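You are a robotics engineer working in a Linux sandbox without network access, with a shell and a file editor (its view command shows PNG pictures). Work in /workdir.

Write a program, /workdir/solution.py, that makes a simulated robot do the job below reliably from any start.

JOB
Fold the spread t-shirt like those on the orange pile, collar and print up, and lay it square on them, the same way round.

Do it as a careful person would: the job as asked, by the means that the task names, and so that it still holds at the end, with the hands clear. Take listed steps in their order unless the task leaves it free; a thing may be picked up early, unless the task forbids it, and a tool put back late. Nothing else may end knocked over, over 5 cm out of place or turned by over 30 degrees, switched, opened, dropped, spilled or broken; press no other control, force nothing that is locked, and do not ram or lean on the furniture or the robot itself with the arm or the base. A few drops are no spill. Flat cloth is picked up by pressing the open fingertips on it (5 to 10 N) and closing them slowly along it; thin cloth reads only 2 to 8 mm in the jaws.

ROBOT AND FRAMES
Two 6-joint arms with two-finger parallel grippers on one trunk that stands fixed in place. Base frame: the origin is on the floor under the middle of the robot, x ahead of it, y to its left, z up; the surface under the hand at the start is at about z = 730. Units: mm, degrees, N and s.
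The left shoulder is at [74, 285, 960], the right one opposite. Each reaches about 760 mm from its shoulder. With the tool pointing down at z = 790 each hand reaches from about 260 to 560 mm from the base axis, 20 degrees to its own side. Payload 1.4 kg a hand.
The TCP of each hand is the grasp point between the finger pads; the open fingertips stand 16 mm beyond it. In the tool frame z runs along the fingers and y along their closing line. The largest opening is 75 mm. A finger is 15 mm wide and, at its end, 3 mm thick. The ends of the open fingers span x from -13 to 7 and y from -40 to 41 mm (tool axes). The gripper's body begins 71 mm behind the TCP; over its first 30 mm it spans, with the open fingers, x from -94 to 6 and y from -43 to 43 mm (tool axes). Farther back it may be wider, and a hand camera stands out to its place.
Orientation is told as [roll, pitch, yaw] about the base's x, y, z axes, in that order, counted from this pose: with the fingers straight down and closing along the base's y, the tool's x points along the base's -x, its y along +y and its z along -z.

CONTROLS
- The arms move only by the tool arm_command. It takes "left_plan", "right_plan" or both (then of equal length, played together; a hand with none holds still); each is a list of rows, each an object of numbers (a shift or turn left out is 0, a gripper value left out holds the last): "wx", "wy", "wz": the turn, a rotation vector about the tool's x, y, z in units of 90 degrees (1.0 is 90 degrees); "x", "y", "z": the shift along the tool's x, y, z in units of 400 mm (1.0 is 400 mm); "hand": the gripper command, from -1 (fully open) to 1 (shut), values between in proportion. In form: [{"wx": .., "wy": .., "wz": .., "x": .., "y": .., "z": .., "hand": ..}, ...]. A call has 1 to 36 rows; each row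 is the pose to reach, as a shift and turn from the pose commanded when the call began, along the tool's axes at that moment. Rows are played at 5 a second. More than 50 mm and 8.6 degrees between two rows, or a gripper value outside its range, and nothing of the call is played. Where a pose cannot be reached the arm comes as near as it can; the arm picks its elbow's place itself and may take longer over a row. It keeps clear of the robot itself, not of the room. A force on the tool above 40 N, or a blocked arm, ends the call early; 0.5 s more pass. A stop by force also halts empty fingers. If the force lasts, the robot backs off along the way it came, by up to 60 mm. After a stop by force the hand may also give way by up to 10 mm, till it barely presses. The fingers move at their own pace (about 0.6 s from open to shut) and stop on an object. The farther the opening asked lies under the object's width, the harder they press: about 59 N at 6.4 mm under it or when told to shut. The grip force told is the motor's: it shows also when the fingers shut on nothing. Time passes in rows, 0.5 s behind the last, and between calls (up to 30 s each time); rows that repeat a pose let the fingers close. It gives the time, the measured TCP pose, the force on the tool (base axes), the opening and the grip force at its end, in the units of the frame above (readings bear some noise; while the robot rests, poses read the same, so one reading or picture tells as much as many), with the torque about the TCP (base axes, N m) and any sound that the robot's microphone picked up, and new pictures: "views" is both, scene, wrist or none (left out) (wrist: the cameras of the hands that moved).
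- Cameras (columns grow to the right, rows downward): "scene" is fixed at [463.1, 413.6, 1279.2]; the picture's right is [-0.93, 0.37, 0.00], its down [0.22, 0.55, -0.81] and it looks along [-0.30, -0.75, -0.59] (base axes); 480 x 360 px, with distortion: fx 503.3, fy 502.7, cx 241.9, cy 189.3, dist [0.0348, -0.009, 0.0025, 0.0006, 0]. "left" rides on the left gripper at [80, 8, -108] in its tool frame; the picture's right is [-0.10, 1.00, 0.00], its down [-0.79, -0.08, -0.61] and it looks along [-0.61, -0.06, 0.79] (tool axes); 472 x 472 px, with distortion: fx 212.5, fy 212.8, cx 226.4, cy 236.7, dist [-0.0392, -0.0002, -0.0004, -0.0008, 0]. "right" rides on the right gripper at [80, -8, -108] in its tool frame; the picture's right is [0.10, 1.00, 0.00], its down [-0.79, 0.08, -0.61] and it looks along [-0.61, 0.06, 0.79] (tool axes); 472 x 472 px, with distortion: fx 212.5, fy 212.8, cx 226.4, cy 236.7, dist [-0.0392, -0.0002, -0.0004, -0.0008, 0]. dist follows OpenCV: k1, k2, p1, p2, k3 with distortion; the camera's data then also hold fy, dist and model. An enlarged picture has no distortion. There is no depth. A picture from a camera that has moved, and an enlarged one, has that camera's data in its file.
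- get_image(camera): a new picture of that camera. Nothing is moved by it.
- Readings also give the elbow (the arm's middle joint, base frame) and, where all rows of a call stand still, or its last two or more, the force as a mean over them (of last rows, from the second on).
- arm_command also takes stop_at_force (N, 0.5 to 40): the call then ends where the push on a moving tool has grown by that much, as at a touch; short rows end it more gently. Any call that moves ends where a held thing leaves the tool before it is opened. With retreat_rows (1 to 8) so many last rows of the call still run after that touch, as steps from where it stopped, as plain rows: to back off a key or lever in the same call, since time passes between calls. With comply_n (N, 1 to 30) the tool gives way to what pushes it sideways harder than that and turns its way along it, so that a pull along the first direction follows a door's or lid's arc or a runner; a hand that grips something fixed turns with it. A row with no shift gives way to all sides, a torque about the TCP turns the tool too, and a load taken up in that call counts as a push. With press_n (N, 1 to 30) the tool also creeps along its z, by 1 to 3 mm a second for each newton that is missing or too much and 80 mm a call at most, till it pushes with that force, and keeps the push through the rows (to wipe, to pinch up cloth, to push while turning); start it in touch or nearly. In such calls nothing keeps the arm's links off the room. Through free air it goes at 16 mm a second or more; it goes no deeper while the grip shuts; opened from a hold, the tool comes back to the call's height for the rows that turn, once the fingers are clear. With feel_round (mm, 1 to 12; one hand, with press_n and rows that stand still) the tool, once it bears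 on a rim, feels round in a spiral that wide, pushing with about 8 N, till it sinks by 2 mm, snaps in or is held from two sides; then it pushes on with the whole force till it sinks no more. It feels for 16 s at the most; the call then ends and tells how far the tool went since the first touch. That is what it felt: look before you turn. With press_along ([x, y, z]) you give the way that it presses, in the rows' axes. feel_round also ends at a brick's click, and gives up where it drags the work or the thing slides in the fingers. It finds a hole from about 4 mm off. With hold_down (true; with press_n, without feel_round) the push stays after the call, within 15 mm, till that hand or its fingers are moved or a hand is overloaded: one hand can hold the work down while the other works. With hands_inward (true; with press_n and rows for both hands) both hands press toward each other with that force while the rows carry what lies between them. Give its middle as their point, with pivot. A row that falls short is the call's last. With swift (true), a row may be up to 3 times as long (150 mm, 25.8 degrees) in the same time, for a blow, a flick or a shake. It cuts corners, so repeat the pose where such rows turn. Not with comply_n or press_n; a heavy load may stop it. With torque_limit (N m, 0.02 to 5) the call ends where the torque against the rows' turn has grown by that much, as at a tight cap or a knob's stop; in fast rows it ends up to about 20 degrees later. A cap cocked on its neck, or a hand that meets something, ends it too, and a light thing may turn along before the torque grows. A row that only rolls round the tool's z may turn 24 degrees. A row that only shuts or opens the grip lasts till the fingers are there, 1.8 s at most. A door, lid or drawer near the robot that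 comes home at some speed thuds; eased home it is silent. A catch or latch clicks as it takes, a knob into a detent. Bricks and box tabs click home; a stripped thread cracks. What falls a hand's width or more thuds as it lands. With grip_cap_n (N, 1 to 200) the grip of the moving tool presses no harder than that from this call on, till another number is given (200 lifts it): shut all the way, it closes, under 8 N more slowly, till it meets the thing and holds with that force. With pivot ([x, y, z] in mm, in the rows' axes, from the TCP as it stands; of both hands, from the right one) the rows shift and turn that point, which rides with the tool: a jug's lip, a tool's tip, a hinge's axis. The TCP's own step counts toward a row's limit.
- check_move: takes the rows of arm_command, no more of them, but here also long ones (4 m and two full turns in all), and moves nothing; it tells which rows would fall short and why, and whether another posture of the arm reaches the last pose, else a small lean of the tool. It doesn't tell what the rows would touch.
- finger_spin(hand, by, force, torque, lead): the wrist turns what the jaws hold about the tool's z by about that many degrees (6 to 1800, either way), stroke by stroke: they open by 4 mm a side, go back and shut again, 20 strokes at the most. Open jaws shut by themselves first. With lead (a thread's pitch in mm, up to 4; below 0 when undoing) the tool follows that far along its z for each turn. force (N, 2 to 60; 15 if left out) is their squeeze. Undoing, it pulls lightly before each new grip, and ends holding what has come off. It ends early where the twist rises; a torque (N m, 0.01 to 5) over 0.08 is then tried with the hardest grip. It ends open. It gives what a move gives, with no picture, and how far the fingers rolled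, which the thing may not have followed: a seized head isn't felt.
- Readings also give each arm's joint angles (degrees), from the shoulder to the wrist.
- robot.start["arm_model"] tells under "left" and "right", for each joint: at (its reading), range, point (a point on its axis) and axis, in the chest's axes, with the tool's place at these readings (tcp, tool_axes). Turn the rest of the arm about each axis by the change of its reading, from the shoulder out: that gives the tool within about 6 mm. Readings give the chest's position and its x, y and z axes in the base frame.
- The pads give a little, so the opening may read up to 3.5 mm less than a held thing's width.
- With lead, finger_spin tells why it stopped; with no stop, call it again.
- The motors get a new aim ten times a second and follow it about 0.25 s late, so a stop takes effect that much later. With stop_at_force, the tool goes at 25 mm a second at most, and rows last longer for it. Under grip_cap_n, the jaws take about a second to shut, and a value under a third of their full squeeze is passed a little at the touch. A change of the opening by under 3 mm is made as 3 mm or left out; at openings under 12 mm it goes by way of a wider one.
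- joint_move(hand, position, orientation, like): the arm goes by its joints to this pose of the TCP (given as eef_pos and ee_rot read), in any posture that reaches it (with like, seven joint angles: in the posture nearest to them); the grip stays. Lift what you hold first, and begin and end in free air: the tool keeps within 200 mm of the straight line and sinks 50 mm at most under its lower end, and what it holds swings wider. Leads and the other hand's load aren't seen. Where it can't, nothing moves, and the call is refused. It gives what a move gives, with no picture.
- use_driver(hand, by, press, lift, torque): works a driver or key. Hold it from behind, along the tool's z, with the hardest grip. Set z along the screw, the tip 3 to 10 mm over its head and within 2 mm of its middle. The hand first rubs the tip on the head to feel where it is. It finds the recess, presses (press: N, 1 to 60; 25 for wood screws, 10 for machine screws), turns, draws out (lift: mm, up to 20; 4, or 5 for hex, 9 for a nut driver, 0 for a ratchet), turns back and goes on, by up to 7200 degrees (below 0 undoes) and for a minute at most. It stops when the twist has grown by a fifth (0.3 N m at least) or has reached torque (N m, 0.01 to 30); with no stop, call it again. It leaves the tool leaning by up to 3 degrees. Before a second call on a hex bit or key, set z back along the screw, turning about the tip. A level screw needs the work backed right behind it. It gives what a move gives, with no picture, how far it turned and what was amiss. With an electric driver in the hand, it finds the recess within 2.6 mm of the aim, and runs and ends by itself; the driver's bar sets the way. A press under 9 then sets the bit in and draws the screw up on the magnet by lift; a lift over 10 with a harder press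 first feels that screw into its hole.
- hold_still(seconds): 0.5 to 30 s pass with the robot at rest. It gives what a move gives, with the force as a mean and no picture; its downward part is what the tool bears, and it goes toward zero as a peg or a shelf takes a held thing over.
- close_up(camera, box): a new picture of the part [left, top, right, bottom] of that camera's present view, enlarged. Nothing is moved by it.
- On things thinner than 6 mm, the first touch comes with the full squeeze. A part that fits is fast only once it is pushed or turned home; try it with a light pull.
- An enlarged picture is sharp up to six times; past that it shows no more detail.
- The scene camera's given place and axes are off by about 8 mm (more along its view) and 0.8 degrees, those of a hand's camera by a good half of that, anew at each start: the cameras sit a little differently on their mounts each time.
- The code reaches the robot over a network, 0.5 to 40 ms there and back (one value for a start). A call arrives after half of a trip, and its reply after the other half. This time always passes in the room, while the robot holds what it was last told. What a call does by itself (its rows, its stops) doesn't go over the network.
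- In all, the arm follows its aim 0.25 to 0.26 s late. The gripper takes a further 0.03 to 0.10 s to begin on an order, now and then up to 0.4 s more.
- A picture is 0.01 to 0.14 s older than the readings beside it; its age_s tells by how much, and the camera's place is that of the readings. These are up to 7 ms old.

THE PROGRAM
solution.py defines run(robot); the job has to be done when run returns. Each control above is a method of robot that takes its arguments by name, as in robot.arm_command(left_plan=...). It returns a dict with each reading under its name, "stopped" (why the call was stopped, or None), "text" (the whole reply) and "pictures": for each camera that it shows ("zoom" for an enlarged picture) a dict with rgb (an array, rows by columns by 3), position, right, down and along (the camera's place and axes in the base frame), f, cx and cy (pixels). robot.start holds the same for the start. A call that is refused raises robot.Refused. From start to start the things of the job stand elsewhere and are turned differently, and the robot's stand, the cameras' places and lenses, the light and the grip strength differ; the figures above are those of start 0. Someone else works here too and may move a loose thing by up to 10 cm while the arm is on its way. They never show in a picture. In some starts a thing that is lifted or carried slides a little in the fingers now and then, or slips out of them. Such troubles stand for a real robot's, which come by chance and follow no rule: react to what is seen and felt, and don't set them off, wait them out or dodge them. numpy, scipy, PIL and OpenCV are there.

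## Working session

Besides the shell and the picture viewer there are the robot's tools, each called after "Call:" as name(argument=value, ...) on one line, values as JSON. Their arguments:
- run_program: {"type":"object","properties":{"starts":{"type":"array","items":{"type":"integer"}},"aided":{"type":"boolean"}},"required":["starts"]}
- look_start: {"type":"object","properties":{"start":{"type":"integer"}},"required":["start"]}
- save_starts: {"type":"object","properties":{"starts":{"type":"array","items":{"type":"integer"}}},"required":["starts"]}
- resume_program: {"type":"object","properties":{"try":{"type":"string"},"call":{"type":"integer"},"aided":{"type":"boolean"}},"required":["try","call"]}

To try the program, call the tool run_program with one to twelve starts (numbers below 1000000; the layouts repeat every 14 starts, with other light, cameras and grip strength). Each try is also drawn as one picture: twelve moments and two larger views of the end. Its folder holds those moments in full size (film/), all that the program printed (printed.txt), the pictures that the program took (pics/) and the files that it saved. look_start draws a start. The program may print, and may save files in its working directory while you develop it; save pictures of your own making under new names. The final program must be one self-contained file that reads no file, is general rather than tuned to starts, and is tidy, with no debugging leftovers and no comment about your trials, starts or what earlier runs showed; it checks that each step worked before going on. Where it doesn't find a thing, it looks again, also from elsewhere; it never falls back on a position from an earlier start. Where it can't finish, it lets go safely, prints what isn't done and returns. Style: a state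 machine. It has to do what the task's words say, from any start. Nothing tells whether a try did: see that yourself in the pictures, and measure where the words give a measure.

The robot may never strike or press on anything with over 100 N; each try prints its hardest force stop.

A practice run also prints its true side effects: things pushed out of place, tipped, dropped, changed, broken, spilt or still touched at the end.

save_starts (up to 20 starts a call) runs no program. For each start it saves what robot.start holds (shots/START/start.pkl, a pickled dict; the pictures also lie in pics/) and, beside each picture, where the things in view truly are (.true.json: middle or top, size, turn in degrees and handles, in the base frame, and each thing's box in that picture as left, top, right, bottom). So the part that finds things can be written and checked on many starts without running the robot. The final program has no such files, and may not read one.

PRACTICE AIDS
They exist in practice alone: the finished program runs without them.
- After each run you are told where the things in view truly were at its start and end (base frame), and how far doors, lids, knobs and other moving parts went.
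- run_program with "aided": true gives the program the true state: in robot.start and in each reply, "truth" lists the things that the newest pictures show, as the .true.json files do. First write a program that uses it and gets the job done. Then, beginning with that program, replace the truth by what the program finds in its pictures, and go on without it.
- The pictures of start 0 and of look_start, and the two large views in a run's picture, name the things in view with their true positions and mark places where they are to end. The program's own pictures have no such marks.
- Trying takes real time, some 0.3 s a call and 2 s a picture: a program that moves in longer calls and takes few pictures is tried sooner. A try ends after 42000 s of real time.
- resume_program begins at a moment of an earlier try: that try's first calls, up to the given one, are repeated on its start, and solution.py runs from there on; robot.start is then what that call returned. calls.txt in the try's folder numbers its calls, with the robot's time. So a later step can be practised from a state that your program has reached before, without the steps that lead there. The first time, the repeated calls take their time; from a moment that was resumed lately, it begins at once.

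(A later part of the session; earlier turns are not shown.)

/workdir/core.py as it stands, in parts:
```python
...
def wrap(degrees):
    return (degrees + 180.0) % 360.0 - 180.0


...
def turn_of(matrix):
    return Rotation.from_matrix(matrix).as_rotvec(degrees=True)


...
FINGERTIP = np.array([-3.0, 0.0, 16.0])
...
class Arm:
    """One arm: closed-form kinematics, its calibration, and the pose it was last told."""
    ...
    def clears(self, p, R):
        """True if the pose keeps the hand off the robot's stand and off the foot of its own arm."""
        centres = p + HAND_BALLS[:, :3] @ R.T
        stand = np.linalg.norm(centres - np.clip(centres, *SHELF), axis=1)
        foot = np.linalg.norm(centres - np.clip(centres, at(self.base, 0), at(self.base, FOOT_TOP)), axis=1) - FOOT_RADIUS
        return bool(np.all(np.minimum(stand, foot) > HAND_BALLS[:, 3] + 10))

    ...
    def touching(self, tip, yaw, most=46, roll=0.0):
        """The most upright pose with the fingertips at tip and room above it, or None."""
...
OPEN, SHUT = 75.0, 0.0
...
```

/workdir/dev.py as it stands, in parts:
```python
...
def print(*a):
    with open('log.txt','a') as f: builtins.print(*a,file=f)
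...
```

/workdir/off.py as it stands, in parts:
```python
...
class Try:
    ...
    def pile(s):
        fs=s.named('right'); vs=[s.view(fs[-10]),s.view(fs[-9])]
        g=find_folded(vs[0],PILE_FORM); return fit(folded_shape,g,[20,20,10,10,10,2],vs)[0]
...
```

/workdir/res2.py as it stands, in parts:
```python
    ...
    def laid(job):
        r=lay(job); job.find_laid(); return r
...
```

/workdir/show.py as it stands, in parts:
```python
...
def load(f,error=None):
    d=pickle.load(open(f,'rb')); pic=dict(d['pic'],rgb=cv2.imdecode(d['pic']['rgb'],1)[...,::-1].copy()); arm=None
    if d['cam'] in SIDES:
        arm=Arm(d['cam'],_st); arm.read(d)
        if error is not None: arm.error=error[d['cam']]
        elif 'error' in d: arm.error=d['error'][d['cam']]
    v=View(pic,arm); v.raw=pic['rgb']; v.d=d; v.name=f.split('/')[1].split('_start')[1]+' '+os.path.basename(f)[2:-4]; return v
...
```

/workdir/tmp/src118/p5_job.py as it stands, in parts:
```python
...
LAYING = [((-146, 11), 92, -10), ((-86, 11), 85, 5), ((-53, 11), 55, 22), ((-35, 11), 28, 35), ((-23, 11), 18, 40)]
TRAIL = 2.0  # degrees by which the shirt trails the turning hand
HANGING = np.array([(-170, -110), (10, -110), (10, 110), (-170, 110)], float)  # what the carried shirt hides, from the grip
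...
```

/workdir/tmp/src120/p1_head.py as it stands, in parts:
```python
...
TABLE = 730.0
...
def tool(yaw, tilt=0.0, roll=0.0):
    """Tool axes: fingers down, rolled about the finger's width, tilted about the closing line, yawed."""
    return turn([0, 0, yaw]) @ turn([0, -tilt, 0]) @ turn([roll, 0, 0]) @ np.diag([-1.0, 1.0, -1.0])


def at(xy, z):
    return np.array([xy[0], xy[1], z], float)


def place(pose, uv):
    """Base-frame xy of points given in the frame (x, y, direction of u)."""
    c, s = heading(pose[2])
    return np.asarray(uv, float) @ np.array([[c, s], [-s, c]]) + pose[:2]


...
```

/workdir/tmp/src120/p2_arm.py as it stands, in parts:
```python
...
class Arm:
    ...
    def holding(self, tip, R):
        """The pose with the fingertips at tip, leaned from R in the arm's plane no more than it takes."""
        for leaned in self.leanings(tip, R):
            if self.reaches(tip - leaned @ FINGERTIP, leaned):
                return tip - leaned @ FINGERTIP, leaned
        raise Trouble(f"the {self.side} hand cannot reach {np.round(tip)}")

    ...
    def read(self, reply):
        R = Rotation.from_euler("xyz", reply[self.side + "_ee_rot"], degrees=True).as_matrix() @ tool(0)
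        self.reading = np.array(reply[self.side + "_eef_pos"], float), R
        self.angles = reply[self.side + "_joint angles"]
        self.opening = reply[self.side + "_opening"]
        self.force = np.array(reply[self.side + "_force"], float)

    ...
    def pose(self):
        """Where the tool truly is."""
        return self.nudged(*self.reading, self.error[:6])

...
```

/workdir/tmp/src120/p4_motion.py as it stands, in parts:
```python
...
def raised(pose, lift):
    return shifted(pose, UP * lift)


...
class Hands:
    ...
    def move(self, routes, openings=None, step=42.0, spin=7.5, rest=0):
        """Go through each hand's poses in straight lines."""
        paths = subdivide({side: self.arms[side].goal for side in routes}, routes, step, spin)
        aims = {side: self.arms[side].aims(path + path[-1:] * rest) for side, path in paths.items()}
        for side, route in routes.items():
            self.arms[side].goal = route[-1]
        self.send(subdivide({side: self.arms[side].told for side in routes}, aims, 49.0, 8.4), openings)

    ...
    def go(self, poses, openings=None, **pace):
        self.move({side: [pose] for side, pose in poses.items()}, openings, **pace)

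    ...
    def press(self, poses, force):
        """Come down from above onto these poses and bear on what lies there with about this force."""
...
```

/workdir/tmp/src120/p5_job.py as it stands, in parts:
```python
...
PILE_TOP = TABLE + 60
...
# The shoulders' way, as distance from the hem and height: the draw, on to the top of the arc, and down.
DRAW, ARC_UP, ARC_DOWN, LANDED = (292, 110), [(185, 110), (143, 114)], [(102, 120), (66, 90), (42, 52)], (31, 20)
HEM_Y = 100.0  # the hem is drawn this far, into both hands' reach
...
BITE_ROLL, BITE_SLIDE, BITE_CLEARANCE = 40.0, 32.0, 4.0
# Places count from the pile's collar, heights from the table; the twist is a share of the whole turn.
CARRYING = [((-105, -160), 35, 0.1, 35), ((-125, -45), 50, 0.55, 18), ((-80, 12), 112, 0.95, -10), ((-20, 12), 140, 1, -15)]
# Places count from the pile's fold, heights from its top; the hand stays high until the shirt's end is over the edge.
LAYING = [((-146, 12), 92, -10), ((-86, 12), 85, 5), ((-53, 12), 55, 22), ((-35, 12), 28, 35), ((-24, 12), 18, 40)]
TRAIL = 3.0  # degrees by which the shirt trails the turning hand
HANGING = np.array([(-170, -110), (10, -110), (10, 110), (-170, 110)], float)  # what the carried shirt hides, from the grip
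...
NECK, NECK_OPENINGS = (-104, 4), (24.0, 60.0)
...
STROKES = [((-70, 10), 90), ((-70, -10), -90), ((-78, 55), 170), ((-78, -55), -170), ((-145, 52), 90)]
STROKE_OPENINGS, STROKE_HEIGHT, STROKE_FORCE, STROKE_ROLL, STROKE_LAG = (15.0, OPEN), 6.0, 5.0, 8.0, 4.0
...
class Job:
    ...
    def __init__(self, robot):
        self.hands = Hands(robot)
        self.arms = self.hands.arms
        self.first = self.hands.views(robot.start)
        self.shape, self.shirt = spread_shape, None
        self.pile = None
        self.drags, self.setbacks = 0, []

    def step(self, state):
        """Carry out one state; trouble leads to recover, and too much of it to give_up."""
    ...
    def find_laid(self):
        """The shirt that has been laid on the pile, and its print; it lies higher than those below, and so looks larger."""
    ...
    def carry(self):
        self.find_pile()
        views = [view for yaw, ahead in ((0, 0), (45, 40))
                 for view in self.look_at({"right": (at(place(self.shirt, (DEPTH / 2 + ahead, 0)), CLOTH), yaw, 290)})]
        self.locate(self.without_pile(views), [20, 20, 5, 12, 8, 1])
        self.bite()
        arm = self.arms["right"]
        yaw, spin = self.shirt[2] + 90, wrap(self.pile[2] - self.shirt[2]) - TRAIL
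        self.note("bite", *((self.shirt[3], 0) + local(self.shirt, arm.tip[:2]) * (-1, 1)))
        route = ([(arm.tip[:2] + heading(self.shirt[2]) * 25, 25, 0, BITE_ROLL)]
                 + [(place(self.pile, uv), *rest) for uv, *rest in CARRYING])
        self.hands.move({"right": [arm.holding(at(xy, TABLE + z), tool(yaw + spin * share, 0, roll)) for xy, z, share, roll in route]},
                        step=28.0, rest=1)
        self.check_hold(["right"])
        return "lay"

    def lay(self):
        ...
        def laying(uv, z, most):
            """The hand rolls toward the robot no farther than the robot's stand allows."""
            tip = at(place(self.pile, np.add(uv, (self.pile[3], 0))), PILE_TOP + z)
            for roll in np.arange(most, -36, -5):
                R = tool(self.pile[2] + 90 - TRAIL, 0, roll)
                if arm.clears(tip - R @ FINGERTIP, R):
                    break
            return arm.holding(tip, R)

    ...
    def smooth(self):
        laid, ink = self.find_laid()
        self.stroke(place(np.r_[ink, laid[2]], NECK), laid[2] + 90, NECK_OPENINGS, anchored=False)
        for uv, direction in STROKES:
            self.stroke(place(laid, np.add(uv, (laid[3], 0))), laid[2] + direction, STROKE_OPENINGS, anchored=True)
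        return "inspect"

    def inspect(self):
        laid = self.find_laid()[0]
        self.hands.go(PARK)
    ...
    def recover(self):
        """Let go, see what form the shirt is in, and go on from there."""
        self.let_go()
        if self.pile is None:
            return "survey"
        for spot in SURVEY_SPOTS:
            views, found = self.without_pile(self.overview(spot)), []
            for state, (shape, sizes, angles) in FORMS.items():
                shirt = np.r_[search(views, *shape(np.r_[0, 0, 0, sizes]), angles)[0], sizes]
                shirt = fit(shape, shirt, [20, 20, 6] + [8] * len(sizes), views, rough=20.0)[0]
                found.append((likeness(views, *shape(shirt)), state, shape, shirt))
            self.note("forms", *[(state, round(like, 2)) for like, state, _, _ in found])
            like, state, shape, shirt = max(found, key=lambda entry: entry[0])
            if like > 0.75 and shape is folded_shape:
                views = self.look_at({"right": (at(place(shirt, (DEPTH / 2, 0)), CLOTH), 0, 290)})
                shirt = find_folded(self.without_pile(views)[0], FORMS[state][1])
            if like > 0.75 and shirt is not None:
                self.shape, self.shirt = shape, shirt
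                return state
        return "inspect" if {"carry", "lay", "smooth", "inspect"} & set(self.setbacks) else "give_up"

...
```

```bash
cd /workdir; cat p2_arm.py p4_motion.py; cat mock.py | head -120
```

```text
# ---------------------------------------------------------------- arms

JOINTS = [0, 1, 3, 4, 5, 6]
FINGERTIP = np.array([-3.0, 0.0, 16.0])
CAMERA = np.array([85.0, 0.0, -112.0])
SIGHT = unit(np.array([-0.2, 0.0, 1.0]))  # the middle of what a hand camera sees past the fingers
SHELF = np.array([(-500, -440, 0), (150, 440, 850)], float)  # the robot's own stand
FOOT_RADIUS, FOOT_TOP = 45.0, 960.0
FRICTION_LAG = np.array([0.3, 1.1, 0.8, 0.9, 0.75, 0.9])  # degrees by which each joint trails its command
COMPLIANCE = np.array([0.65, 0.65, 0.65, 1.7, 3.0, 3.0])  # degrees by which each joint yields to 1 N m
TOUCH_NOISE = 1.5
HAND_BALLS = np.array([(0, 0, 0, 12), (-12, 0, -40, 25), (-45, 0, -85, 50), (-45, 45, -70, 38), (-45, -45, -70, 38),
                       (-44, 0, -125, 35), (10, 0, -124, 10), (45, 0, -118, 10), (*CAMERA, 24)], float)


class Arm:
    """One arm: closed-form kinematics, its calibration, and the pose it was last told."""

    def __init__(self, side, start):
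        self.side = side
        model = start["arm_model"][side]
        chest, axes = np.array(start["chest position"]), np.array(start["chest axes"]).T
        points = np.array(model["point"])[JOINTS] @ axes.T + chest
        lines = np.array(model["axis"])[JOINTS] @ axes.T
        tcp, R = axes @ model["tcp"] + chest, axes @ np.array(model["tool_axes"]).T
        wrist = points[5] + lines[5] * ((points[4] - points[5]) @ lines[5])
        self.base = points[0]
        self.shoulder = np.linalg.norm((points[1] - points[0])[:2]), points[1][2]
        self.links = [np.linalg.norm(b - a) for a, b in zip(points[1:4], (points[2], points[3], wrist))]
        self.wrist = R.T @ (wrist - tcp)
        angles, _, own = self.posture(tcp, R)
        sign = np.sign((own * lines).sum(1))
        ends = sign[:, None] * (np.array(model["range"])[JOINTS] - np.array(model["at"])[JOINTS, None])
        self.limits = np.sort(ends, axis=1) + angles[:, None]
        self.error = np.zeros(12)  # six joint offsets, then the camera mount's turn and shift
        self.doubt = np.zeros((12, 12))  # the covariance of that error
        self.lag = np.zeros(6)
        self.read(start)
        self.told = self.goal = self.reading

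    def posture(self, p, R):
        """Joint angles, points and axes for a tool pose; out of reach, the arm is straight."""
        upper, fore, neck = self.links
        wrist, z = p + R @ self.wrist, R[:, 2]
        out = unit(at(wrist - self.base, 0))
        across = cross(UP, out)
        drop = unit(z - across * (z @ across))
        shoulder = at(self.base + out * self.shoulder[0], self.shoulder[1])
        end = wrist - neck * drop
        span = np.linalg.norm(end - shoulder)
        bend = np.arccos(np.clip((span ** 2 - upper ** 2 - fore ** 2) / (2 * upper * fore), -1, 1))
        first = (np.arctan2((end - shoulder) @ out, (end - shoulder)[2])
                 - np.arctan2(fore * np.sin(bend), upper + fore * np.cos(bend)))
        elbow = shoulder + upper * (np.sin(first) * out + np.cos(first) * UP)
        swing = cross(across, drop)
        angles = wrap(np.degrees([np.arctan2(out[1], out[0]), first, bend,
                                  np.arctan2(drop @ out, drop[2]) - first - bend,
                                  np.arctan2(cross(drop, z) @ swing, drop @ z),
                                  np.arctan2(cross(swing, R[:, 0]) @ z, swing @ R[:, 0])]))
        return (angles, np.array([self.base, shoulder, elbow, end, wrist, wrist]),
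                np.array([UP, across, across, across, swing, z]))

    def clears(self, p, R):
        """True if the pose keeps the hand off the robot's stand and off the foot of its own arm."""
        centres = p + HAND_BALLS[:, :3] @ R.T
        stand = np.linalg.norm(centres - np.clip(centres, *SHELF), axis=1)
        foot = np.linalg.norm(centres - np.clip(centres, at(self.base, 0), at(self.base, FOOT_TOP)), axis=1) - FOOT_RADIUS
        return bool(np.all(np.minimum(stand, foot) > HAND_BALLS[:, 3] + 10))

    def reaches(self, p, R):
        """True if the pose is clear and leaves room at every joint."""
        angles = self.posture(p, R)[0]
        return bool(self.clears(p, R) and angles[2] > 30 and np.all(angles > self.limits[:, 0] + 7)
                    and np.all(angles < self.limits[:, 1] - 7))

    def leanings(self, p, R):
        axis = cross(unit(at(p - self.base, 0)), UP)
        return (turn(axis * lean) @ R for lean in sorted(range(-40, 70, 2), key=abs))

    def touching(self, tip, yaw, most=46, roll=0.0):
        """The most upright pose with the fingertips at tip and room above it, or None."""
        for tilt in sorted(range(-30, most + 1, 2), key=abs):
            R = tool(yaw, 0, roll) @ turn([0, -tilt, 0])
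            p = tip - R @ FINGERTIP + UP * 10 * abs(R[2, 0])
            if all(self.reaches(p + UP * lift, R) for lift in (-25, 0, 60)):
                return p, R
        return None

    def holding(self, tip, R):
        """The pose with the fingertips at tip, leaned from R in the arm's plane no more than it takes."""
        for leaned in self.leanings(tip, R):
            if self.reaches(tip - leaned @ FINGERTIP, leaned):
                return tip - leaned @ FINGERTIP, leaned
        raise Trouble(f"the {self.side} hand cannot reach {np.round(tip)}")

    def viewing(self, point, yaw, distance):
        """A pose from which the hand's camera has the point in plain view."""
        for R in self.leanings(point, tool(yaw)):
            p = point - R @ (SIGHT * distance + CAMERA)
            if self.reaches(p, R):
                return p, R
        raise Trouble(f"the {self.side} camera cannot be brought over {np.round(point)}")

    def balls(self, p, R):
        """Centres and radii of balls that cover the arm."""
        _, (_, shoulder, elbow, end, wrist, _), axes = self.posture(p, R)
        chain = np.vstack([np.linspace(shoulder, elbow, 5), np.linspace(elbow, end, 7), wrist, wrist + 40 * axes[4]])
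        return (np.vstack([chain, p + HAND_BALLS[:, :3] @ R.T]),
                np.r_[[42] * 5, [35] * 6, 45, 40, 40, HAND_BALLS[:, 3]])

    def twists(self, p, R, point):
        """6 x 6: the turn (degrees) of the tool and the shift of a point on it, per degree of each joint."""
        _, points, axes = self.posture(p, R)
        return np.vstack([axes.T, np.radians(np.cross(axes, point - points)).T])

    def nudged(self, p, R, joints):
        step = self.twists(p, R, p) @ joints
        return p + step[3:], turn(step[:3]) @ R

    def as_read(self, p, R):
        """What the arm reads when its tool is truly in this pose."""
        return self.nudged(p, R, -self.error[:6])

    def touches(self, z):
        """Refine the calibration while the fingertips bear on this level: pictures leave their height in doubt."""
        slope = np.r_[self.twists(*self.reading, self.tip)[5], np.zeros(6)]
        gain = self.doubt @ slope / (slope @ self.doubt @ slope + TOUCH_NOISE ** 2)
        self.error = self.error + gain * np.clip(z - self.tip[2], -14, 14)

    def read(self, reply):
        R = Rotation.from_euler("xyz", reply[self.side + "_ee_rot"], degrees=True).as_matrix() @ tool(0)
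        self.reading = np.array(reply[self.side + "_eef_pos"], float), R
        self.angles = reply[self.side + "_joint angles"]
        self.opening = reply[self.side + "_opening"]
        self.force = np.array(reply[self.side + "_force"], float)

    @property
    def pose(self):
        """Where the tool truly is."""
        return self.nudged(*self.reading, self.error[:6])

    @property
    def tip(self):
        p, R = self.pose
        return p + R @ FINGERTIP

    @property
    def holds(self):
        """True if the fingers are shut with cloth between them."""
        return 0.3 < self.opening < 10

    def aims(self, poses):
        """What to command for these true poses, allowing for the joints' offsets and friction."""
        before, result = self.posture(*self.pose)[0], []
        for p, R in poses:
            angles = self.posture(p, R)[0]
            self.lag = np.clip(self.lag + wrap(angles - before), -FRICTION_LAG, FRICTION_LAG)
            result.append(self.nudged(p, R, self.lag - self.error[:6]))
            before = angles
        return result

    def bearing_down(self, pose, force):
        """The command that, instead of this one, pushes the fingertips straight down with this much more force."""
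        lever = np.degrees(self.twists(*self.reading, self.reading[0] + self.reading[1] @ FINGERTIP)[5]) / 1000
        return self.nudged(*pose, -COMPLIANCE * lever * force)

    def row(self, p, R):
        shift = self.told[1].T @ (p - self.told[0]) / 400
        spin = turn_of(self.told[1].T @ R) / 90
        return {key: float(value) for key, value in zip(("x", "y", "z", "wx", "wy", "wz"), (*shift, *spin))}


def gap(arms, poses):
    """The least distance between the two arms in these poses."""
    (a, ra), (b, rb) = (arms[side].balls(*poses[side]) for side in SIDES)
    return (np.linalg.norm(a[:, None] - b, axis=2) - ra[:, None] - rb).min()


# ---------------------------------------------------------------- motion

OPEN, SHUT = 75.0, 0.0
HOVER = 85.0
PINCH_FORCE = 7.0
PARK = {"left": (np.array([310.0, 430.0, 990.0]), tool(0, 5)), "right": (np.array([310.0, -430.0, 990.0]), tool(0, 5))}


def shifted(pose, shift):
    return pose[0] + shift, pose[1]


def raised(pose, lift):
    return shifted(pose, UP * lift)


def subdivide(starts, routes, step, spin):
    """Rows through the routes' poses, the same number for each hand, none longer than step and spin."""
    paths, last = {side: [] for side in routes}, dict(starts)
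    for poses in zip(*routes.values()):
        legs = {side: (p - last[side][0], turn_of(last[side][1].T @ R)) for side, (p, R) in zip(routes, poses)}
        count = max(max(np.linalg.norm(shift) / step, np.linalg.norm(w) / spin) for shift, w in legs.values())
        for side, (shift, w) in legs.items():
            p, R = last[side]
            shares = np.linspace(0, 1, max(1, int(np.ceil(count))) + 1)[1:]
            paths[side] += [(p + shift * share, R @ turn(w * share)) for share in shares]
        last = dict(zip(routes, poses))
    return paths


class Hands:
    """Both arms, moved through true poses in the base frame."""

    def __init__(self, robot):
        self.robot = robot
        self.arms = {side: Arm(side, robot.start) for side in SIDES}

    def views(self, reply):
        return [View(picture, self.arms.get(name)) for name, picture in reply["pictures"].items()]

    def look(self, *cameras):
        return [view for camera in cameras for view in self.views(self.robot.get_image(camera=camera))]

    def send(self, paths, openings=None):
        """Command these poses row by row; an opening is one width or a width for each row."""
        count = len(next(iter(paths.values())))
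        for first in range(0, count, 36):
            plans = {side: [self.arms[side].row(*pose) for pose in path[first:first + 36]]
                     for side, path in paths.items()}
            for side, opening in (openings or {}).items():
                for row, width in zip(plans[side], np.broadcast_to(opening, count)[first:]):
                    row["hand"] = float(1 - 2 * width / OPEN)
            reply = self.robot.arm_command(**{side + "_plan": plan for side, plan in plans.items()})
            for arm in self.arms.values():
                arm.read(reply)
            ended_early = reply["stopped"] or next((key for key in reply if "out of reach" in key), None)
            for side, path in paths.items():
                self.arms[side].told = self.arms[side].reading if ended_early else path[first:first + 36][-1]
            if ended_early:
                for side in paths:
                    self.arms[side].goal = self.arms[side].pose
                raise Trouble(ended_early)

    def move(self, routes, openings=None, step=42.0, spin=7.5, rest=0):
        """Go through each hand's poses in straight lines."""
        paths = subdivide({side: self.arms[side].goal for side in routes}, routes, step, spin)
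        aims = {side: self.arms[side].aims(path + path[-1:] * rest) for side, path in paths.items()}
        for side, route in routes.items():
            self.arms[side].goal = route[-1]
        self.send(subdivide({side: self.arms[side].told for side in routes}, aims, 49.0, 8.4), openings)

    def possible(self, paths):
        """True if the robot itself sees no trouble in being commanded through these poses."""
        plans = {side + "_plan": [self.arms[side].row(*pose) for pose in path] for side, path in paths.items()}
        return "fall short" not in self.robot.check_move(**plans)["text"]

    def go(self, poses, openings=None, **pace):
        self.move({side: [pose] for side, pose in poses.items()}, openings, **pace)

    def reset(self):
        """Command each arm, in free air, to where it reads, so that its commanded pose is known exactly."""
        for side, arm in self.arms.items():
            p, R = arm.told = arm.reading
            orientation = Rotation.from_matrix(R @ tool(0).T).as_euler("xyz", degrees=True)
            arm.read(self.robot.joint_move(hand=side, position=p.tolist(), orientation=orientation.tolist(), like=arm.angles))
            arm.goal = arm.pose

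    def grip(self, openings):
        self.send({side: [self.arms[side].told] * np.size(width) for side, width in openings.items()}, openings)

    def slide(self, shifts, openings):
        """Shift hands that bear on something, a row for each shift, without changing their push; less far if they lack room."""
        for share in (1.0, 0.75, 0.5, 0.25):
            paths = {side: [shifted(self.arms[side].told, shift * share) for shift in rows] for side, rows in shifts.items()}
            if self.possible({side: [shifted(path[-1], shifts[side][-1] * 0.1)] for side, path in paths.items()}):
                break
        for side, rows in shifts.items():
            self.arms[side].goal = shifted(self.arms[side].goal, rows[-1] * share)
        self.send(paths, openings)

    def press(self, poses, force):
        """Come down from above onto these poses and bear on what lies there with about this force."""
        self.go({side: raised(pose, 25) for side, pose in poses.items()}, step=28.0)
        self.go({side: raised(pose, 12) for side, pose in poses.items()})
        arms = [self.arms[side] for side in poses]
        idle = {arm: np.clip(arm.force[2], -1, 3) for arm in arms}
        aims = {arm.side: arm.aims([raised(poses[arm.side], 3)]) for arm in arms}
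        for arm in arms:
            arm.goal = poses[arm.side]
            aims[arm.side].append(arm.bearing_down(aims[arm.side][0], force))
        for _ in range(4):
            self.send(subdivide({arm.side: arm.told for arm in arms}, aims, 12.0, 4.0))
            short = {arm: np.clip(force + idle[arm] - arm.force[2], -4, 4) for arm in arms}
            if max(map(abs, short.values())) < 2.0:
                break
            aims = {arm.side: [arm.bearing_down(arm.told, 0.8 * short[arm])] for arm in arms}
import pickle,sys,copy,traceback
import core,os
if os.environ.get('VARY'): import solution
from core import *
np.set_printoptions(precision=0,suppress=True,linewidth=200)
L=pickle.load(open('tmp/layouts.pkl','rb'))
class Refused(Exception): pass
class Mock:
    Refused=Refused
    def __init__(s,k):
        s.start=pickle.load(open(f'shots/{k}/start.pkl','rb')); s.arms={h:Arm(h,s.start) for h in SIDES}
        s.pose={h:s.arms[h].reading for h in SIDES}; s.op={h:75. for h in SIDES}; s.t=0; s.pile=np.r_[L[k][1][0]+90,L[k][1][1],180,187,166,785.]
        s.mount={}
        for h in SIDES:
            pic=s.start['pictures'][h]; p,R=s.pose[h]
            s.mount[h]=(R.T@(np.array(pic['position'])-p),R.T@np.array([pic['right'],pic['down'],pic['along']]).T)
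        s.job=None; s.truth=L[k][0]; s.state='survey'; s.stats={}; s.calls=0; s.pics=0
    def reply(s,cams=()):
        r={'stopped':None,'text':'','time_s':s.t,'pictures':{}}
        for h in SIDES:
            p,R=s.pose[h]; r[h+'_eef_pos']=p; r[h+'_ee_rot']=Rotation.from_matrix(R@tool(0).T).as_euler('xyz',degrees=True)
            r[h+'_opening']=max(s.op[h],3.); r[h+'_force']=[0,0,max(0,(738-(p+R@FINGERTIP)[2])*.6)]; r[h+'_grip_force']=10; r[h+'_joint angles']=[0]*7
        for c in cams:
            s.pics+=1
            pic=dict(s.start['pictures'][c]); img=np.full_like(pic['rgb'],150)
            if c in SIDES:
                p,R=s.pose[c]; A=R@s.mount[c][1]; pic.update(position=p+R@s.mount[c][0],right=A[:,0],down=A[:,1],along=A[:,2])
            pic['rgb']=img; v=View(pic)
            u=np.mgrid[:img.shape[0],:img.shape[1]][::-1].reshape(2,-1).T; key=(c,)
            if key not in s.__dict__.setdefault('rays',{}): s.rays[key]=v.rays(u)
            shirt=spread_shape(s.truth) if s.state=='survey' else s.job.shape(s.job.shirt)
            if s.state in('smooth','inspect'): s.pile[5]=820; shirt=folded_shape(s.pile)
            ink=(place(s.pile,[(100,-50),(145,-50),(145,50),(100,50)]),s.pile[5])
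            for (poly,z),col in ((shirt,(220,120,50)),(folded_shape(s.pile),(220,120,50)),(ink,(90,70,140))):
                g=v.ground(s.rays[key],z); M=np.zeros((2400,2400),np.uint8); cv2.fillPoly(M,[np.round((poly+[200,1200]-0.5)*8).astype(np.int32)],1,shift=3)
                gi=np.clip(g+[200,1200],0,2399).astype(int); img.reshape(-1,3)[M[gi[:,1],gi[:,0]]>0]=col
            r['pictures'][c]=pic
        return r
    def get_image(s,camera): return {'pictures':s.reply([camera])['pictures']}
    def check_move(s,**kw): return {'text':'every row is in reach'}
    def joint_move(s,**kw): return s.reply()
    def hold_still(s,seconds): s.t+=seconds; return s.reply()
    def arm_command(s,left_plan=None,right_plan=None,views=None,**kw):
        plans={h:p for h,p in zip(SIDES,(left_plan,right_plan)) if p}; base=dict(s.pose); n=len(next(iter(plans.values()))); assert n<=36 and all(len(p)==n for p in plans.values())
        st=s.stats.setdefault(s.state,dict(gap=999,bad=0,t=0)); st['t']+=n*.2+.5; s.calls+=1
        for i in range(n):
            for h,pl in plans.items():
                r=pl[i]; p,R=base[h]; q=(p+R@np.array([r['x'],r['y'],r['z']])*400,R@turn(np.array([r['wx'],r['wy'],r['wz']])*90))
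                assert np.linalg.norm(q[0]-s.pose[h][0])<50 and np.linalg.norm(turn_of(q[1].T@s.pose[h][1]))<8.6
                s.pose[h]=q; s.op[h]=(1-r['hand'])*37.5 if 'hand' in r else s.op[h]
                a=s.arms[h].posture(*q)[0]; lim=s.arms[h].limits; c=q[0]+HAND_BALLS[:,:3]@q[1].T
                if a[2]<15 or np.any(a<lim[:,0]+1) or np.any(a>lim[:,1]-1) or np.any(np.linalg.norm(c-np.clip(c,*SHELF),axis=1)<HAND_BALLS[:,3]):
                    st['bad']+=1; st['eg']=(h,q[0].round().tolist(),a.round().tolist())
            st['gap']=min(st['gap'],round(gap(s.arms,s.pose)))
            s.__dict__.setdefault('all',[]).append((s.state,s.calls,i,dict(s.pose),dict(s.op)))
            if os.environ.get('GAP')==s.state: print(s.calls,i,round(gap(s.arms,s.pose)),[(s.pose[h][0].round().tolist(),round(np.degrees(np.arccos(-s.pose[h][1][2,2])))) for h in SIDES])
        s.t+=n*.2+.5
        return s.reply({'wrist':list(plans),'both':list(plans)+['scene'],'scene':['scene']}.get(views,()))
core.FRICTION_LAG[:]=0.01
core.Arm.resync=lambda self: setattr(self,'told',self.reading)
for k in map(int,sys.argv[2:] or range(14)):
    if os.environ.get('VARY'): solution.vary(k)
    m=Mock(k); job=m.job=Job(m); state='survey'
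    if sys.argv[1]=='v': job.note=lambda *a: print('   ',*a)
    try:
        n=0
        while state and n<14: m.state=state; state=job.step(state) if hasattr(job,'step') else getattr(job,state)(); n+=1
    except Trouble as e: print('TROUBLE',m.state,e)
    print(k,'t=%.0f calls %d pics %d'%(m.t,m.calls,m.pics),' '.join(f"{n}:{v['gap']}"+(f"!{v['bad']}{v['eg']}" if v['bad'] else '') for n,v in m.stats.items()))
    pickle.dump(m.all,open('tmp/poses.pkl','wb'))
```

```bash
cd /workdir; sed -n 393,420p p5_job.py; cat t100.py; cat t101.py; cat t86.py; grep -n "def tool" -A6 p1_head.py
```

```text
    def bite(self):
        """Slide one finger under the fold of the halved shirt and close the other on it from above."""
        arm, yaw, out = self.arms["right"], self.shirt[2] + 90, heading(self.shirt[2])
        across, spot = tool(yaw, 0, BITE_ROLL)[:, 1] * OPEN / 2, place(self.shirt, (self.shirt[3] + 15, 0))
        if depth_in(folded_shape(self.pile)[0], [spot])[0] > -35:
            raise Trouble("the fold lies too close to the pile")
        pose = arm.touching(at(spot, TABLE + 1) + across, yaw, roll=BITE_ROLL)
        self.track(self.hover({"right": pose})["right"])
        self.hands.go({"right": raised(pose, 45)})
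        self.hands.press({"right": pose}, 3.0)
        skimming = raised(pose, arm.tip[2] - (pose[0] + pose[1] @ FINGERTIP)[2] + BITE_CLEARANCE)
        self.hands.go({"right": raised(skimming, 12)})
        self.hands.go({"right": skimming})
        self.note_look("right")
        self.hands.go({"right": shifted(skimming, -at(out, 0) * BITE_SLIDE)}, step=12.0)
        shares = np.linspace(0, 1, 7)[1:]
        p, R = arm.goal
        self.hands.send({"right": arm.aims([(p - across * (1, 1, 0.75) * share, R) for share in shares])},
                        {"right": OPEN * (1 - shares)})
        self.hands.grip({"right": SHUT})
        self.note_look("right")
        arm.goal = arm.pose
        self.check_hold(["right"], "the fingers did not catch the fold")

    def stroke(self, start, direction, openings, anchored):
        """Open the fingers on the laid shirt; if anchored, one holds it down while the other, a little higher, brushes outward."""
        arm, sign = self.arms["right"], anchored * (1 if direction % 360 < 180 else -1)
        pose = arm.touching(at(start, PILE_TOP + STROKE_HEIGHT), direction % 180 - 90, roll=sign * STROKE_ROLL)
import warnings; warnings.simplefilter('ignore')
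from off import *
from t69 import views,measure
K0,X0,_,_=pickle.load(open('tmp/t99.pkl','rb')); rows=[]; store=[]
for run in ('071','072','093','118','120'):
  for d in sorted(glob.glob(f'runs/{run}_start*')):
    s=int(d.split('start')[1])
    if s in (213,227): continue
    t=Try(run,s); fs=t.named('right'); pile=t.pile(); vs=[t.view(fs[-8]),t.view(fs[-7])]
    for v in vs:
        for z in (TABLE,PILE_TOP): v.ignore(place(pile,(pile[3]/2,0))+SQUARE,z)
    form=[DEPTH,WIDTH+4,CLOTH+12]; g=np.r_[search(vs,*folded_shape(np.r_[0,0,0,form]),range(-114,-64,6))[0],form]
    sh=fit(folded_shape,g,[20,20,5,12,8,1],vs,rough=20.0)[0]
    v=t.view(fs[-8]); b,im=measure(v,sh[:3],752)
    hv=t.view(fs[-6]); bite_tip=local(sh,hv.tip[:2]); R=hv.arm.pose[1]; fold=at(heading(sh[2]+90),0); f0=R.T@fold
    h=t.view(fs[-5],4); Rh=h.arm.pose[1]; fh=Rh@f0; bank=np.degrees(np.arcsin(fh[2])); fyaw=wrap(bearing(fh)-pile[2]-90); tip=local(pile,h.tip[:2])
    x0=X0[X0[:,0]==s][0]
    rows.append([s,pile[0],pile[1],sh[0],sh[1],wrap(sh[2]+90),sh[3],sh[4],b[0],b[2],b[-1]-b[-3],b[6]+b[10],bite_tip[1],np.degrees(np.arcsin(R[2,0])),bank,fyaw,tip[1],h.tip[2],*[x0[K0.index(k)] for k in ('ANG','V','N35','N70','F35','F70','W70','FOLDANG')]])
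X=np.array(rows); K='s px py bx by bang blen bwid pang pv foldang foldmid bitev bitetilt bank fyaw tipv tipz ANG V N35 N70 F35 F70 W70 FOLDANG'.split()
pickle.dump((K,X),open('tmp/t100.pkl','wb')); X=np.where(np.isnan(X),np.nanmean(X,0),X)
np.set_printoptions(precision=0); print(K); print(X[np.argsort(X[:,K.index('ANG')])].round().astype(int))
for y in K[18:]:
    print(y,{k:round(float(np.corrcoef(X[:,i],X[:,K.index(y)])[0,1]),2) for i,k in enumerate(K[:18]) if abs(np.corrcoef(X[:,i],X[:,K.index(y)])[0,1])>.22})
# truth of neck and hem around the release of the halving (aided runs)
import glob,re,sys,numpy as np
np.set_printoptions(precision=0,suppress=True,linewidth=220)
for run in sys.argv[1:]:
  for d in sorted(glob.glob(f'runs/{run}_start*')):
    L=open(d+'/log.txt').read(); a=L.rindex('> hem'); b=L.index('== carry',a); c=L.index('> located',b)
    def T(s): return [np.array(re.findall(r'-?\d+',l),float) for l in s.split('\n') if l.startswith('      T')]
    before=T(L[:a])[-1]; mid=T(L[a:b]); after=(T(L[a:c]))[-1]
    if not mid: continue
    rel=mid[0]; sh=np.array(re.findall(r'-?\d+\.?\d*',L[c:].split('\n')[0]),float); hem=np.array(re.findall(r'-?\d+\.?\d*',L[a:].split('\n')[0]),float)[:3]
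    g=np.array(re.findall(r'-?\d+\.?\d*',L[L.rindex('> grips'):].split('\n')[0]),float)
    H=lambda t:t[7:11].reshape(2,2).mean(0); A=lambda t:(np.degrees(np.arctan2(*(t[9:11]-t[7:9])[::-1]))+90)%180-90
    print(d[5:],'grips',g[[0,1,4,5]],'hem seen-true',hem[:2]-H(before),'hem landing',H(rel)-H(before),'hem release',H(after)-H(rel),'neck release',after[4:6]-rel[4:6],'neck-hem before',rel[4:6]-H(rel),'after',after[4:6]-H(after),'ang %.0f -> %.0f'%(hem[2]-90,sh[2]+90))
# laid and final views in the pile's frame, clean or aided runs: t86.py RUN [starts]
import sys,glob,json,cv2,numpy as np
from core import *
from t69 import views
from mont import mont
run=sys.argv[1]; ims=[];lab=[]
def crop(v,frame,z,r=0.75):
    us,vs=np.arange(-25,215,r),np.arange(-120,120,r); xy=grid(frame,us,vs)
    px=v.pixels(xy,z); im=cv2.remap(v.raw,px[...,0],px[...,1],cv2.INTER_CUBIC)
    return im[...,::-1].copy()
for d in sorted(glob.glob(f'runs/{run}_start*'),key=lambda d:int(d.split('start')[1])):
    if len(sys.argv)>2 and d.split('start')[1] not in sys.argv[2:]: continue
    p,b,f=views(d); g=find_folded(p,PILE_FORM); g=fit(folded_shape,g,[20,20,10,10,10,1],[p])[0]
    for v,n in ((b,'laid'),(f,'final')) if len(sys.argv)>2 else ((f,'final'),):
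        im=crop(v,g[:3],812)
        P=local(g[:3],folded_shape(g)[0]); q=np.c_[(P[:,1]+120)/.75,(P[:,0]+25)/.75].astype(np.int32)
        cv2.polylines(im,[q],True,(0,255,0),1)
        ims.append(im); lab.append(d[5:].replace('_start',' ')+' '+n)
mont(ims,4,labels=lab)
73:def tool(yaw, tilt=0.0, roll=0.0):
74-    """Tool axes: fingers down, rolled about the finger's width, tilted about the closing line, yawed."""
75-    return turn([0, 0, yaw]) @ turn([0, -tilt, 0]) @ turn([roll, 0, 0]) @ np.diag([-1.0, 1.0, -1.0])
76-
77-
78-def at(xy, z):
79-    return np.array([xy[0], xy[1], z], float)
```

```bash
cd /workdir; python - <<'E'
import re
s=open('p5_job.py').read()
def rep(a,b):
    global s
    assert s.count(a)==1,(a,s.count(a)); s=s.replace(a,b)
rep("((-80, 12), 112, 0.95, -10), ((-20, 12), 140, 1, -15)]","((-80, 10), 112, 0.95, -10), ((-20, 10), 140, 1, -15)]")
rep("LAYING = [((-146, 12), 92, -10), ((-86, 12), 85, 5), ((-53, 12), 55, 22), ((-35, 12), 28, 35), ((-24, 12), 18, 40)]",
    "LAYING = [((-146, 10), 92, -10), ((-86, 10), 85, 5), ((-53, 10), 55, 22), ((-35, 10), 28, 35), ((-24, 10), 18, 40)]")
rep("TRAIL = 3.0","TRAIL = 2.0")
rep("""        self.pile = None
        self.drags""","""        self.pile = None
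        self.slant = np.eye(3)  # how the right hand is turned against the fold that it holds
        self.strokes = None  # those still to be made on the laid shirt
        self.drags""")
rep("""        self.hands.go({"right": raised(pose, 45)})
        self.hands.press({"right": pose}, 3.0)""","""        self.slant = tool(yaw, 0, BITE_ROLL).T @ pose[1]
        self.hands.go({"right": raised(pose, 45)})
        self.hands.press({"right": pose}, 3.0)""")
rep("""        self.hands.move({"right": [arm.holding(at(xy, TABLE + z), tool(yaw + spin * share, 0, roll)) for xy, z, share, roll in route]},
                        step=28.0, rest=1)""","""        self.hands.move({"right": [arm.holding(at(xy, TABLE + z), tool(yaw + spin * share, 0, roll) @ self.slant)
                                   for xy, z, share, roll in route]}, step=28.0, rest=1)""")
rep("R = tool(self.pile[2] + 90 - TRAIL, 0, roll)\n","R = tool(self.pile[2] + 90 - TRAIL, 0, roll) @ self.slant\n")
rep("""        laid, ink = self.find_laid()
        self.stroke(place(np.r_[ink, laid[2]], NECK), laid[2] + 90, NECK_OPENINGS, anchored=False)
        for uv, direction in STROKES:
            self.stroke(place(laid, np.add(uv, (laid[3], 0))), laid[2] + direction, STROKE_OPENINGS, anchored=True)
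        return "inspect"
""","""        laid, ink = self.find_laid()
        strokes = [(place(np.r_[ink, laid[2]], NECK), laid[2] + 90, NECK_OPENINGS, False)]
        strokes += [(place(laid, np.add(uv, (laid[3], 0))), laid[2] + way, STROKE_OPENINGS, True) for uv, way in STROKES]
        for stroke in strokes[self.strokes:]:
            self.strokes += 1
            self.stroke(*stroke)
        return "inspect"
""")
rep("""        self.strokes = None  # those still to be made on the laid shirt
        self.drags, self.setbacks = 0, []""","""        self.drags, self.strokes, self.setbacks = 0, 0, []""")
rep("""return "inspect" if {"carry", "lay", "smooth", "inspect"} & set(self.setbacks)""","""return "smooth" if {"carry", "lay", "smooth", "inspect"} & set(self.setbacks)""")
open('p5_job.py','w').write(s)
E
grep -n "self.strokes\|self.slant" p5_job.py; cat runs/120_start227/printed.txt; python t86.py 120 220 223 224 225 228 221
```

```text
128:        self.slant = np.eye(3)  # how the right hand is turned against the fold that it holds
129:        self.drags, self.strokes, self.setbacks = 0, 0, []
402:        self.slant = tool(yaw, 0, BITE_ROLL).T @ pose[1]
602:        self.hands.move({"right": [arm.holding(at(xy, TABLE + z), tool(yaw + spin * share, 0, roll) @ self.slant)
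615:                R = tool(self.pile[2] + 90 - TRAIL, 0, roll) @ self.slant
633:        for stroke in strokes[self.strokes:]:
634:            self.strokes += 1
smooth: right hand out of reach, approached as far as the arm can
Done: the shirt lies on the pile, its size off by 10 mm and its edges by up to 7 mm
```

View /workdir/tmp/a.png

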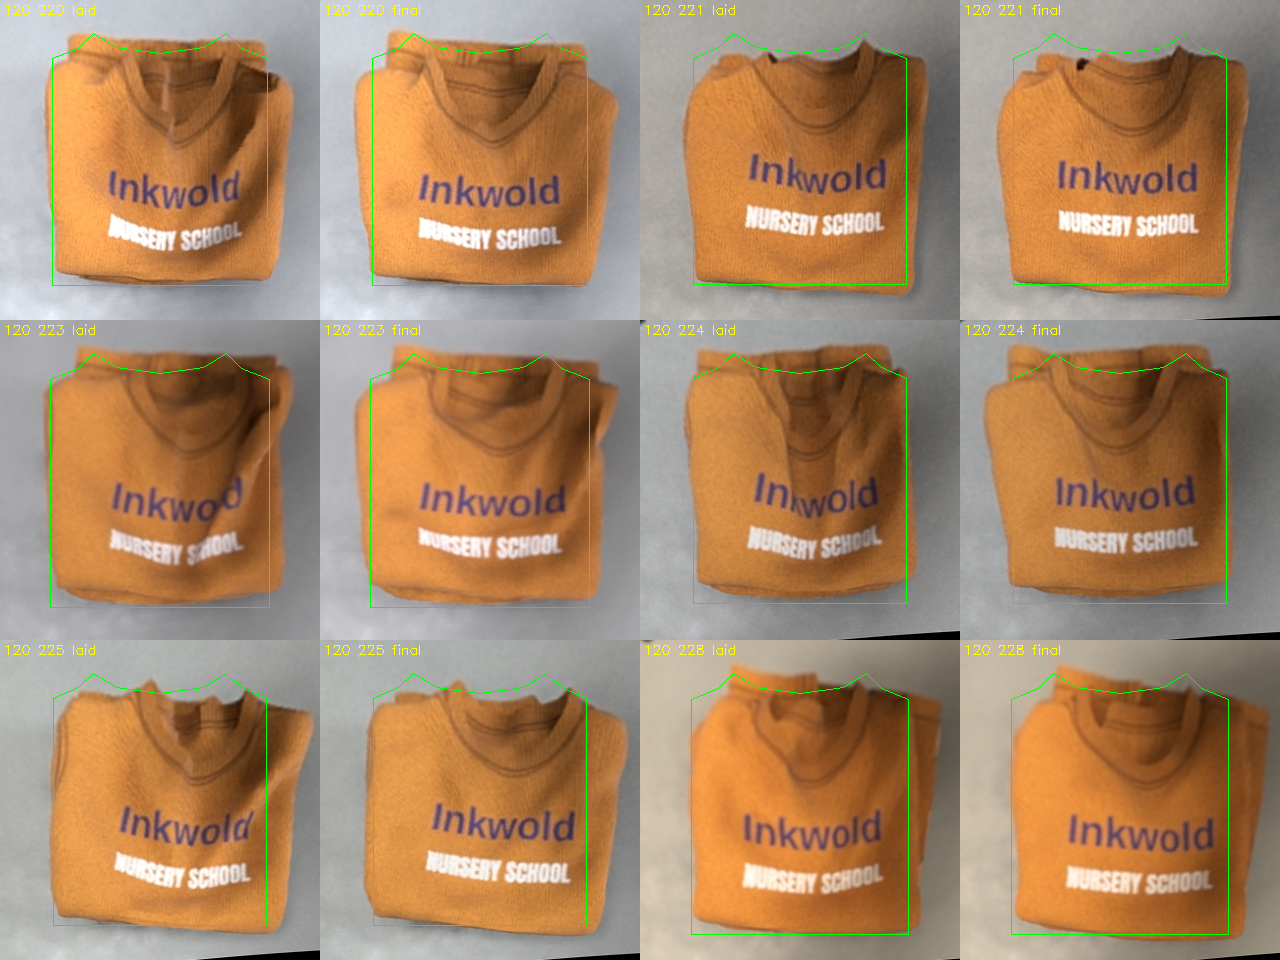

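```bash
cd /workdir; sed -i 's/(42, 52)\], (31, 20)/(42, 52)], (28, 20)/' p5_job.py; grep -n "^DRAW" p5_job.py; sh build.sh; 
cat > t102.py <<'E'
# reach of carry and lay with the bite's slant kept, over pile places and bundle angles
import pickle,numpy as np
from core import *
np.set_printoptions(precision=0,suppress=True,linewidth=200)
K,X=pickle.load(open('tmp/t100.pkl','rb'))
arm=Arm('right',pickle.load(open('shots/0/start.pkl','rb')))
for r in X[np.argsort(X[:,5])]:
    s=int(r[0]); pile=np.r_[r[1],r[2],180,187,166,786]; sh=np.r_[r[3],r[4],r[5]-90,r[6],r[7],745]
    yaw=sh[2]+90; across=tool(yaw,0,BITE_ROLL)[:,1]*OPEN/2; spot=place(sh,(sh[3]+15,0))
    pose=arm.touching(at(spot,TABLE+1)+across,yaw,roll=BITE_ROLL)
    if pose is None: print(s,'no bite'); continue
    sl=tool(yaw,0,BITE_ROLL).T@pose[1]; tilt=turn_of(sl)[1]
    if abs(tilt)<1: continue
    spin=wrap(pile[2]-sh[2])-TRAIL; out=[]
    for S in (np.eye(3),sl):
        o=[]
        for uv,z,share,roll in CARRYING:
            R=tool(yaw+spin*share,0,roll)@S; p,Q=arm.holding(at(place(pile,uv),TABLE+z),R); f=Q@sl.T@tool(0,0,0).T@np.array([1.,0,0]); o.append(np.degrees(np.arcsin(f[2])))
        for uv,z,most in LAYING:
            tip=at(place(pile,np.add(uv,(pile[3],0))),PILE_TOP+z)
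            for roll in np.arange(most,-36,-5):
                R=tool(pile[2]+90-TRAIL,0,roll)@S
                if arm.clears(tip-R@FINGERTIP,R): break
            p,Q=arm.holding(tip,R); f=Q@sl.T@tool(0,0,0).T@np.array([1.,0,0]); o.append(np.degrees(np.arcsin(f[2])))
        out.append((np.array(o),roll))
    print(s,'bang %.0f tilt %.0f'%(r[5],tilt),'pile',pile[:2],'ANG %.0f'%r[18],'bank old',*out[0],'new',*out[1])
E
python t102.py; timeout 100 python mock.py q 0 5 12
```

```text
46:DRAW, ARC_UP, ARC_DOWN, LANDED = (292, 110), [(185, 110), (143, 114)], [(102, 120), (66, 90), (42, 52)], (28, 20)
209 bang 7 tilt -4 pile [ 409. -464.] ANG -1 bank old [-3. -4. -1. -2. -4. -4. -4. -3. -3.] 40 new [0. 0. 2. 2. 0. 0. 0. 0. 0.] 40
198 bang 8 tilt -4 pile [ 399. -330.] ANG -6 bank old [-3. -4. -4. -4. -4. -4. -4. -4. -4.] 5 new [0. 0. 0. 0. 0. 0. 0. 0. 0.] 5
206 bang 9 tilt -4 pile [ 466. -511.] ANG -2 bank old [15.  7.  6.  3. -1. -4. -4. -3. -3.] 40 new [14.  7.  9.  6.  2.  0. -0. -0. -0.] 40
201 bang 9 tilt -4 pile [ 505. -382.] ANG -3 bank old [17.  4.  0. -2. -3. -4. -4. -3. -3.] 40 new [16.  4.  4.  2.  0. -0.  0.  0.  0.] 40
216 bang 10 tilt -2 pile [ 497. -327.] ANG 3 bank old [16.  2. -0. -1. -2. -2. -2. -2. -2.] 40 new [14.  3.  2.  1. -0. -0. -0. -0. -0.] 40
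214 bang 10 tilt -4 pile [ 399. -487.] ANG 6 bank old [-3. -4. -1. -1. -4. -4. -4. -3. -3.] 40 new [-0. -0.  2.  2. -0.  0. -0. -0. -0.] 40
229 bang 12 tilt -2 pile [ 507. -376.] ANG 4 bank old [20.  6.  2.  0. -1. -2. -2. -2. -2.] 40 new [20.  6.  4.  2.  0.  0.  0. -0.  0.] 40
218 bang 12 tilt -6 pile [ 452. -428.] ANG -1 bank old [ 5. -4. -2. -3. -6. -6. -6. -5. -5.] 40 new [ 4. -0.  3.  2. -0. -0. -0. -0. -0.] 40
215 bang 13 tilt -4 pile [ 501. -383.] ANG 1 bank old [19.  4.  1. -2. -4. -4. -4. -3. -3.] 40 new [16.  5.  4.  2.  0.  0.  0.  0.  0.] 40
210 bang 15 tilt -10 pile [ 394. -532.] ANG -5 bank old [ -3. -10.  -4.  -6. -10. -10.  -9.  -8.  -8.] 40 new [-0. -0.  2.  2. -0. -0. -0. -0. -0.] 40
194 bang 16 tilt -6 pile [ 400. -423.] ANG -8 bank old [-5. -6. -5. -5. -6. -6. -6. -6. -6.] 15 new [ 0. -0. -0.  1. -0. -0. -0. -0. -0.] 10
188 bang 17 tilt -4 pile [ 493. -327.] ANG -6 bank old [17.  1. -2. -3. -4. -4. -4. -3. -3.] 40 new [16.  3.  2.  1.  0.  0.  0.  0. -0.] 40
226 bang 19 tilt -14 pile [ 399. -326.] ANG -14 bank old [-11. -13. -14. -14. -14. -14. -13. -14. -14.] 5 new [-0.  0.  0.  0.  0.  0.  0.  0.  0.] 10
199 bang 20 tilt -16 pile [ 502. -330.] ANG -8 bank old [ 11.  -7. -13. -15. -16. -16. -15. -13. -12.] 40 new [ 6. -0.  2.  1.  0.  0. -0. -0. -0.] 40
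208 bang 21 tilt -16 pile [ 400. -422.] ANG -8 bank old [-11. -15. -15. -15. -16. -16. -15. -15. -16.] 10 new [0. 0. 0. 0. 0. 0. 0. 0. 0.] 10
212 bang 27 tilt -18 pile [ 400. -325.] ANG -9 bank old [-13. -17. -18. -17. -18. -18. -17. -17. -18.] 5 new [0. 0. 0. 0. 0. 0. 0. 0. 0.] 10
230 bang 30 tilt -16 pile [ 497. -326.] ANG -10 bank old [ 14.  -7. -14. -15. -16. -16. -15. -13. -12.] 40 new [10.  0.  2.  1.  0.  0.  0.  0. -0.] 40
Done: the shirt lies on the pile, its size off by 3 mm and its edges by up to 2 mm
0 t=207 calls 137 pics 44 survey:46 shift:160 flip:75 side:53 halve:28 carry:284 lay:536 smooth:535 inspect:533
Done: the shirt lies on the pile, its size off by 3 mm and its edges by up to 2 mm
5 t=225 calls 154 pics 47 survey:74 shift:172 flip:80 side:55 halve:33 carry:249 lay:471 smooth:485 inspect:528
Done: the shirt lies on the pile, its size off by 2 mm and its edges by up to 2 mm
12 t=230 calls 158 pics 47 survey:43 shift:163 flip:69 side:55 halve:29 carry:230 lay:509 smooth:517 inspect:532
```

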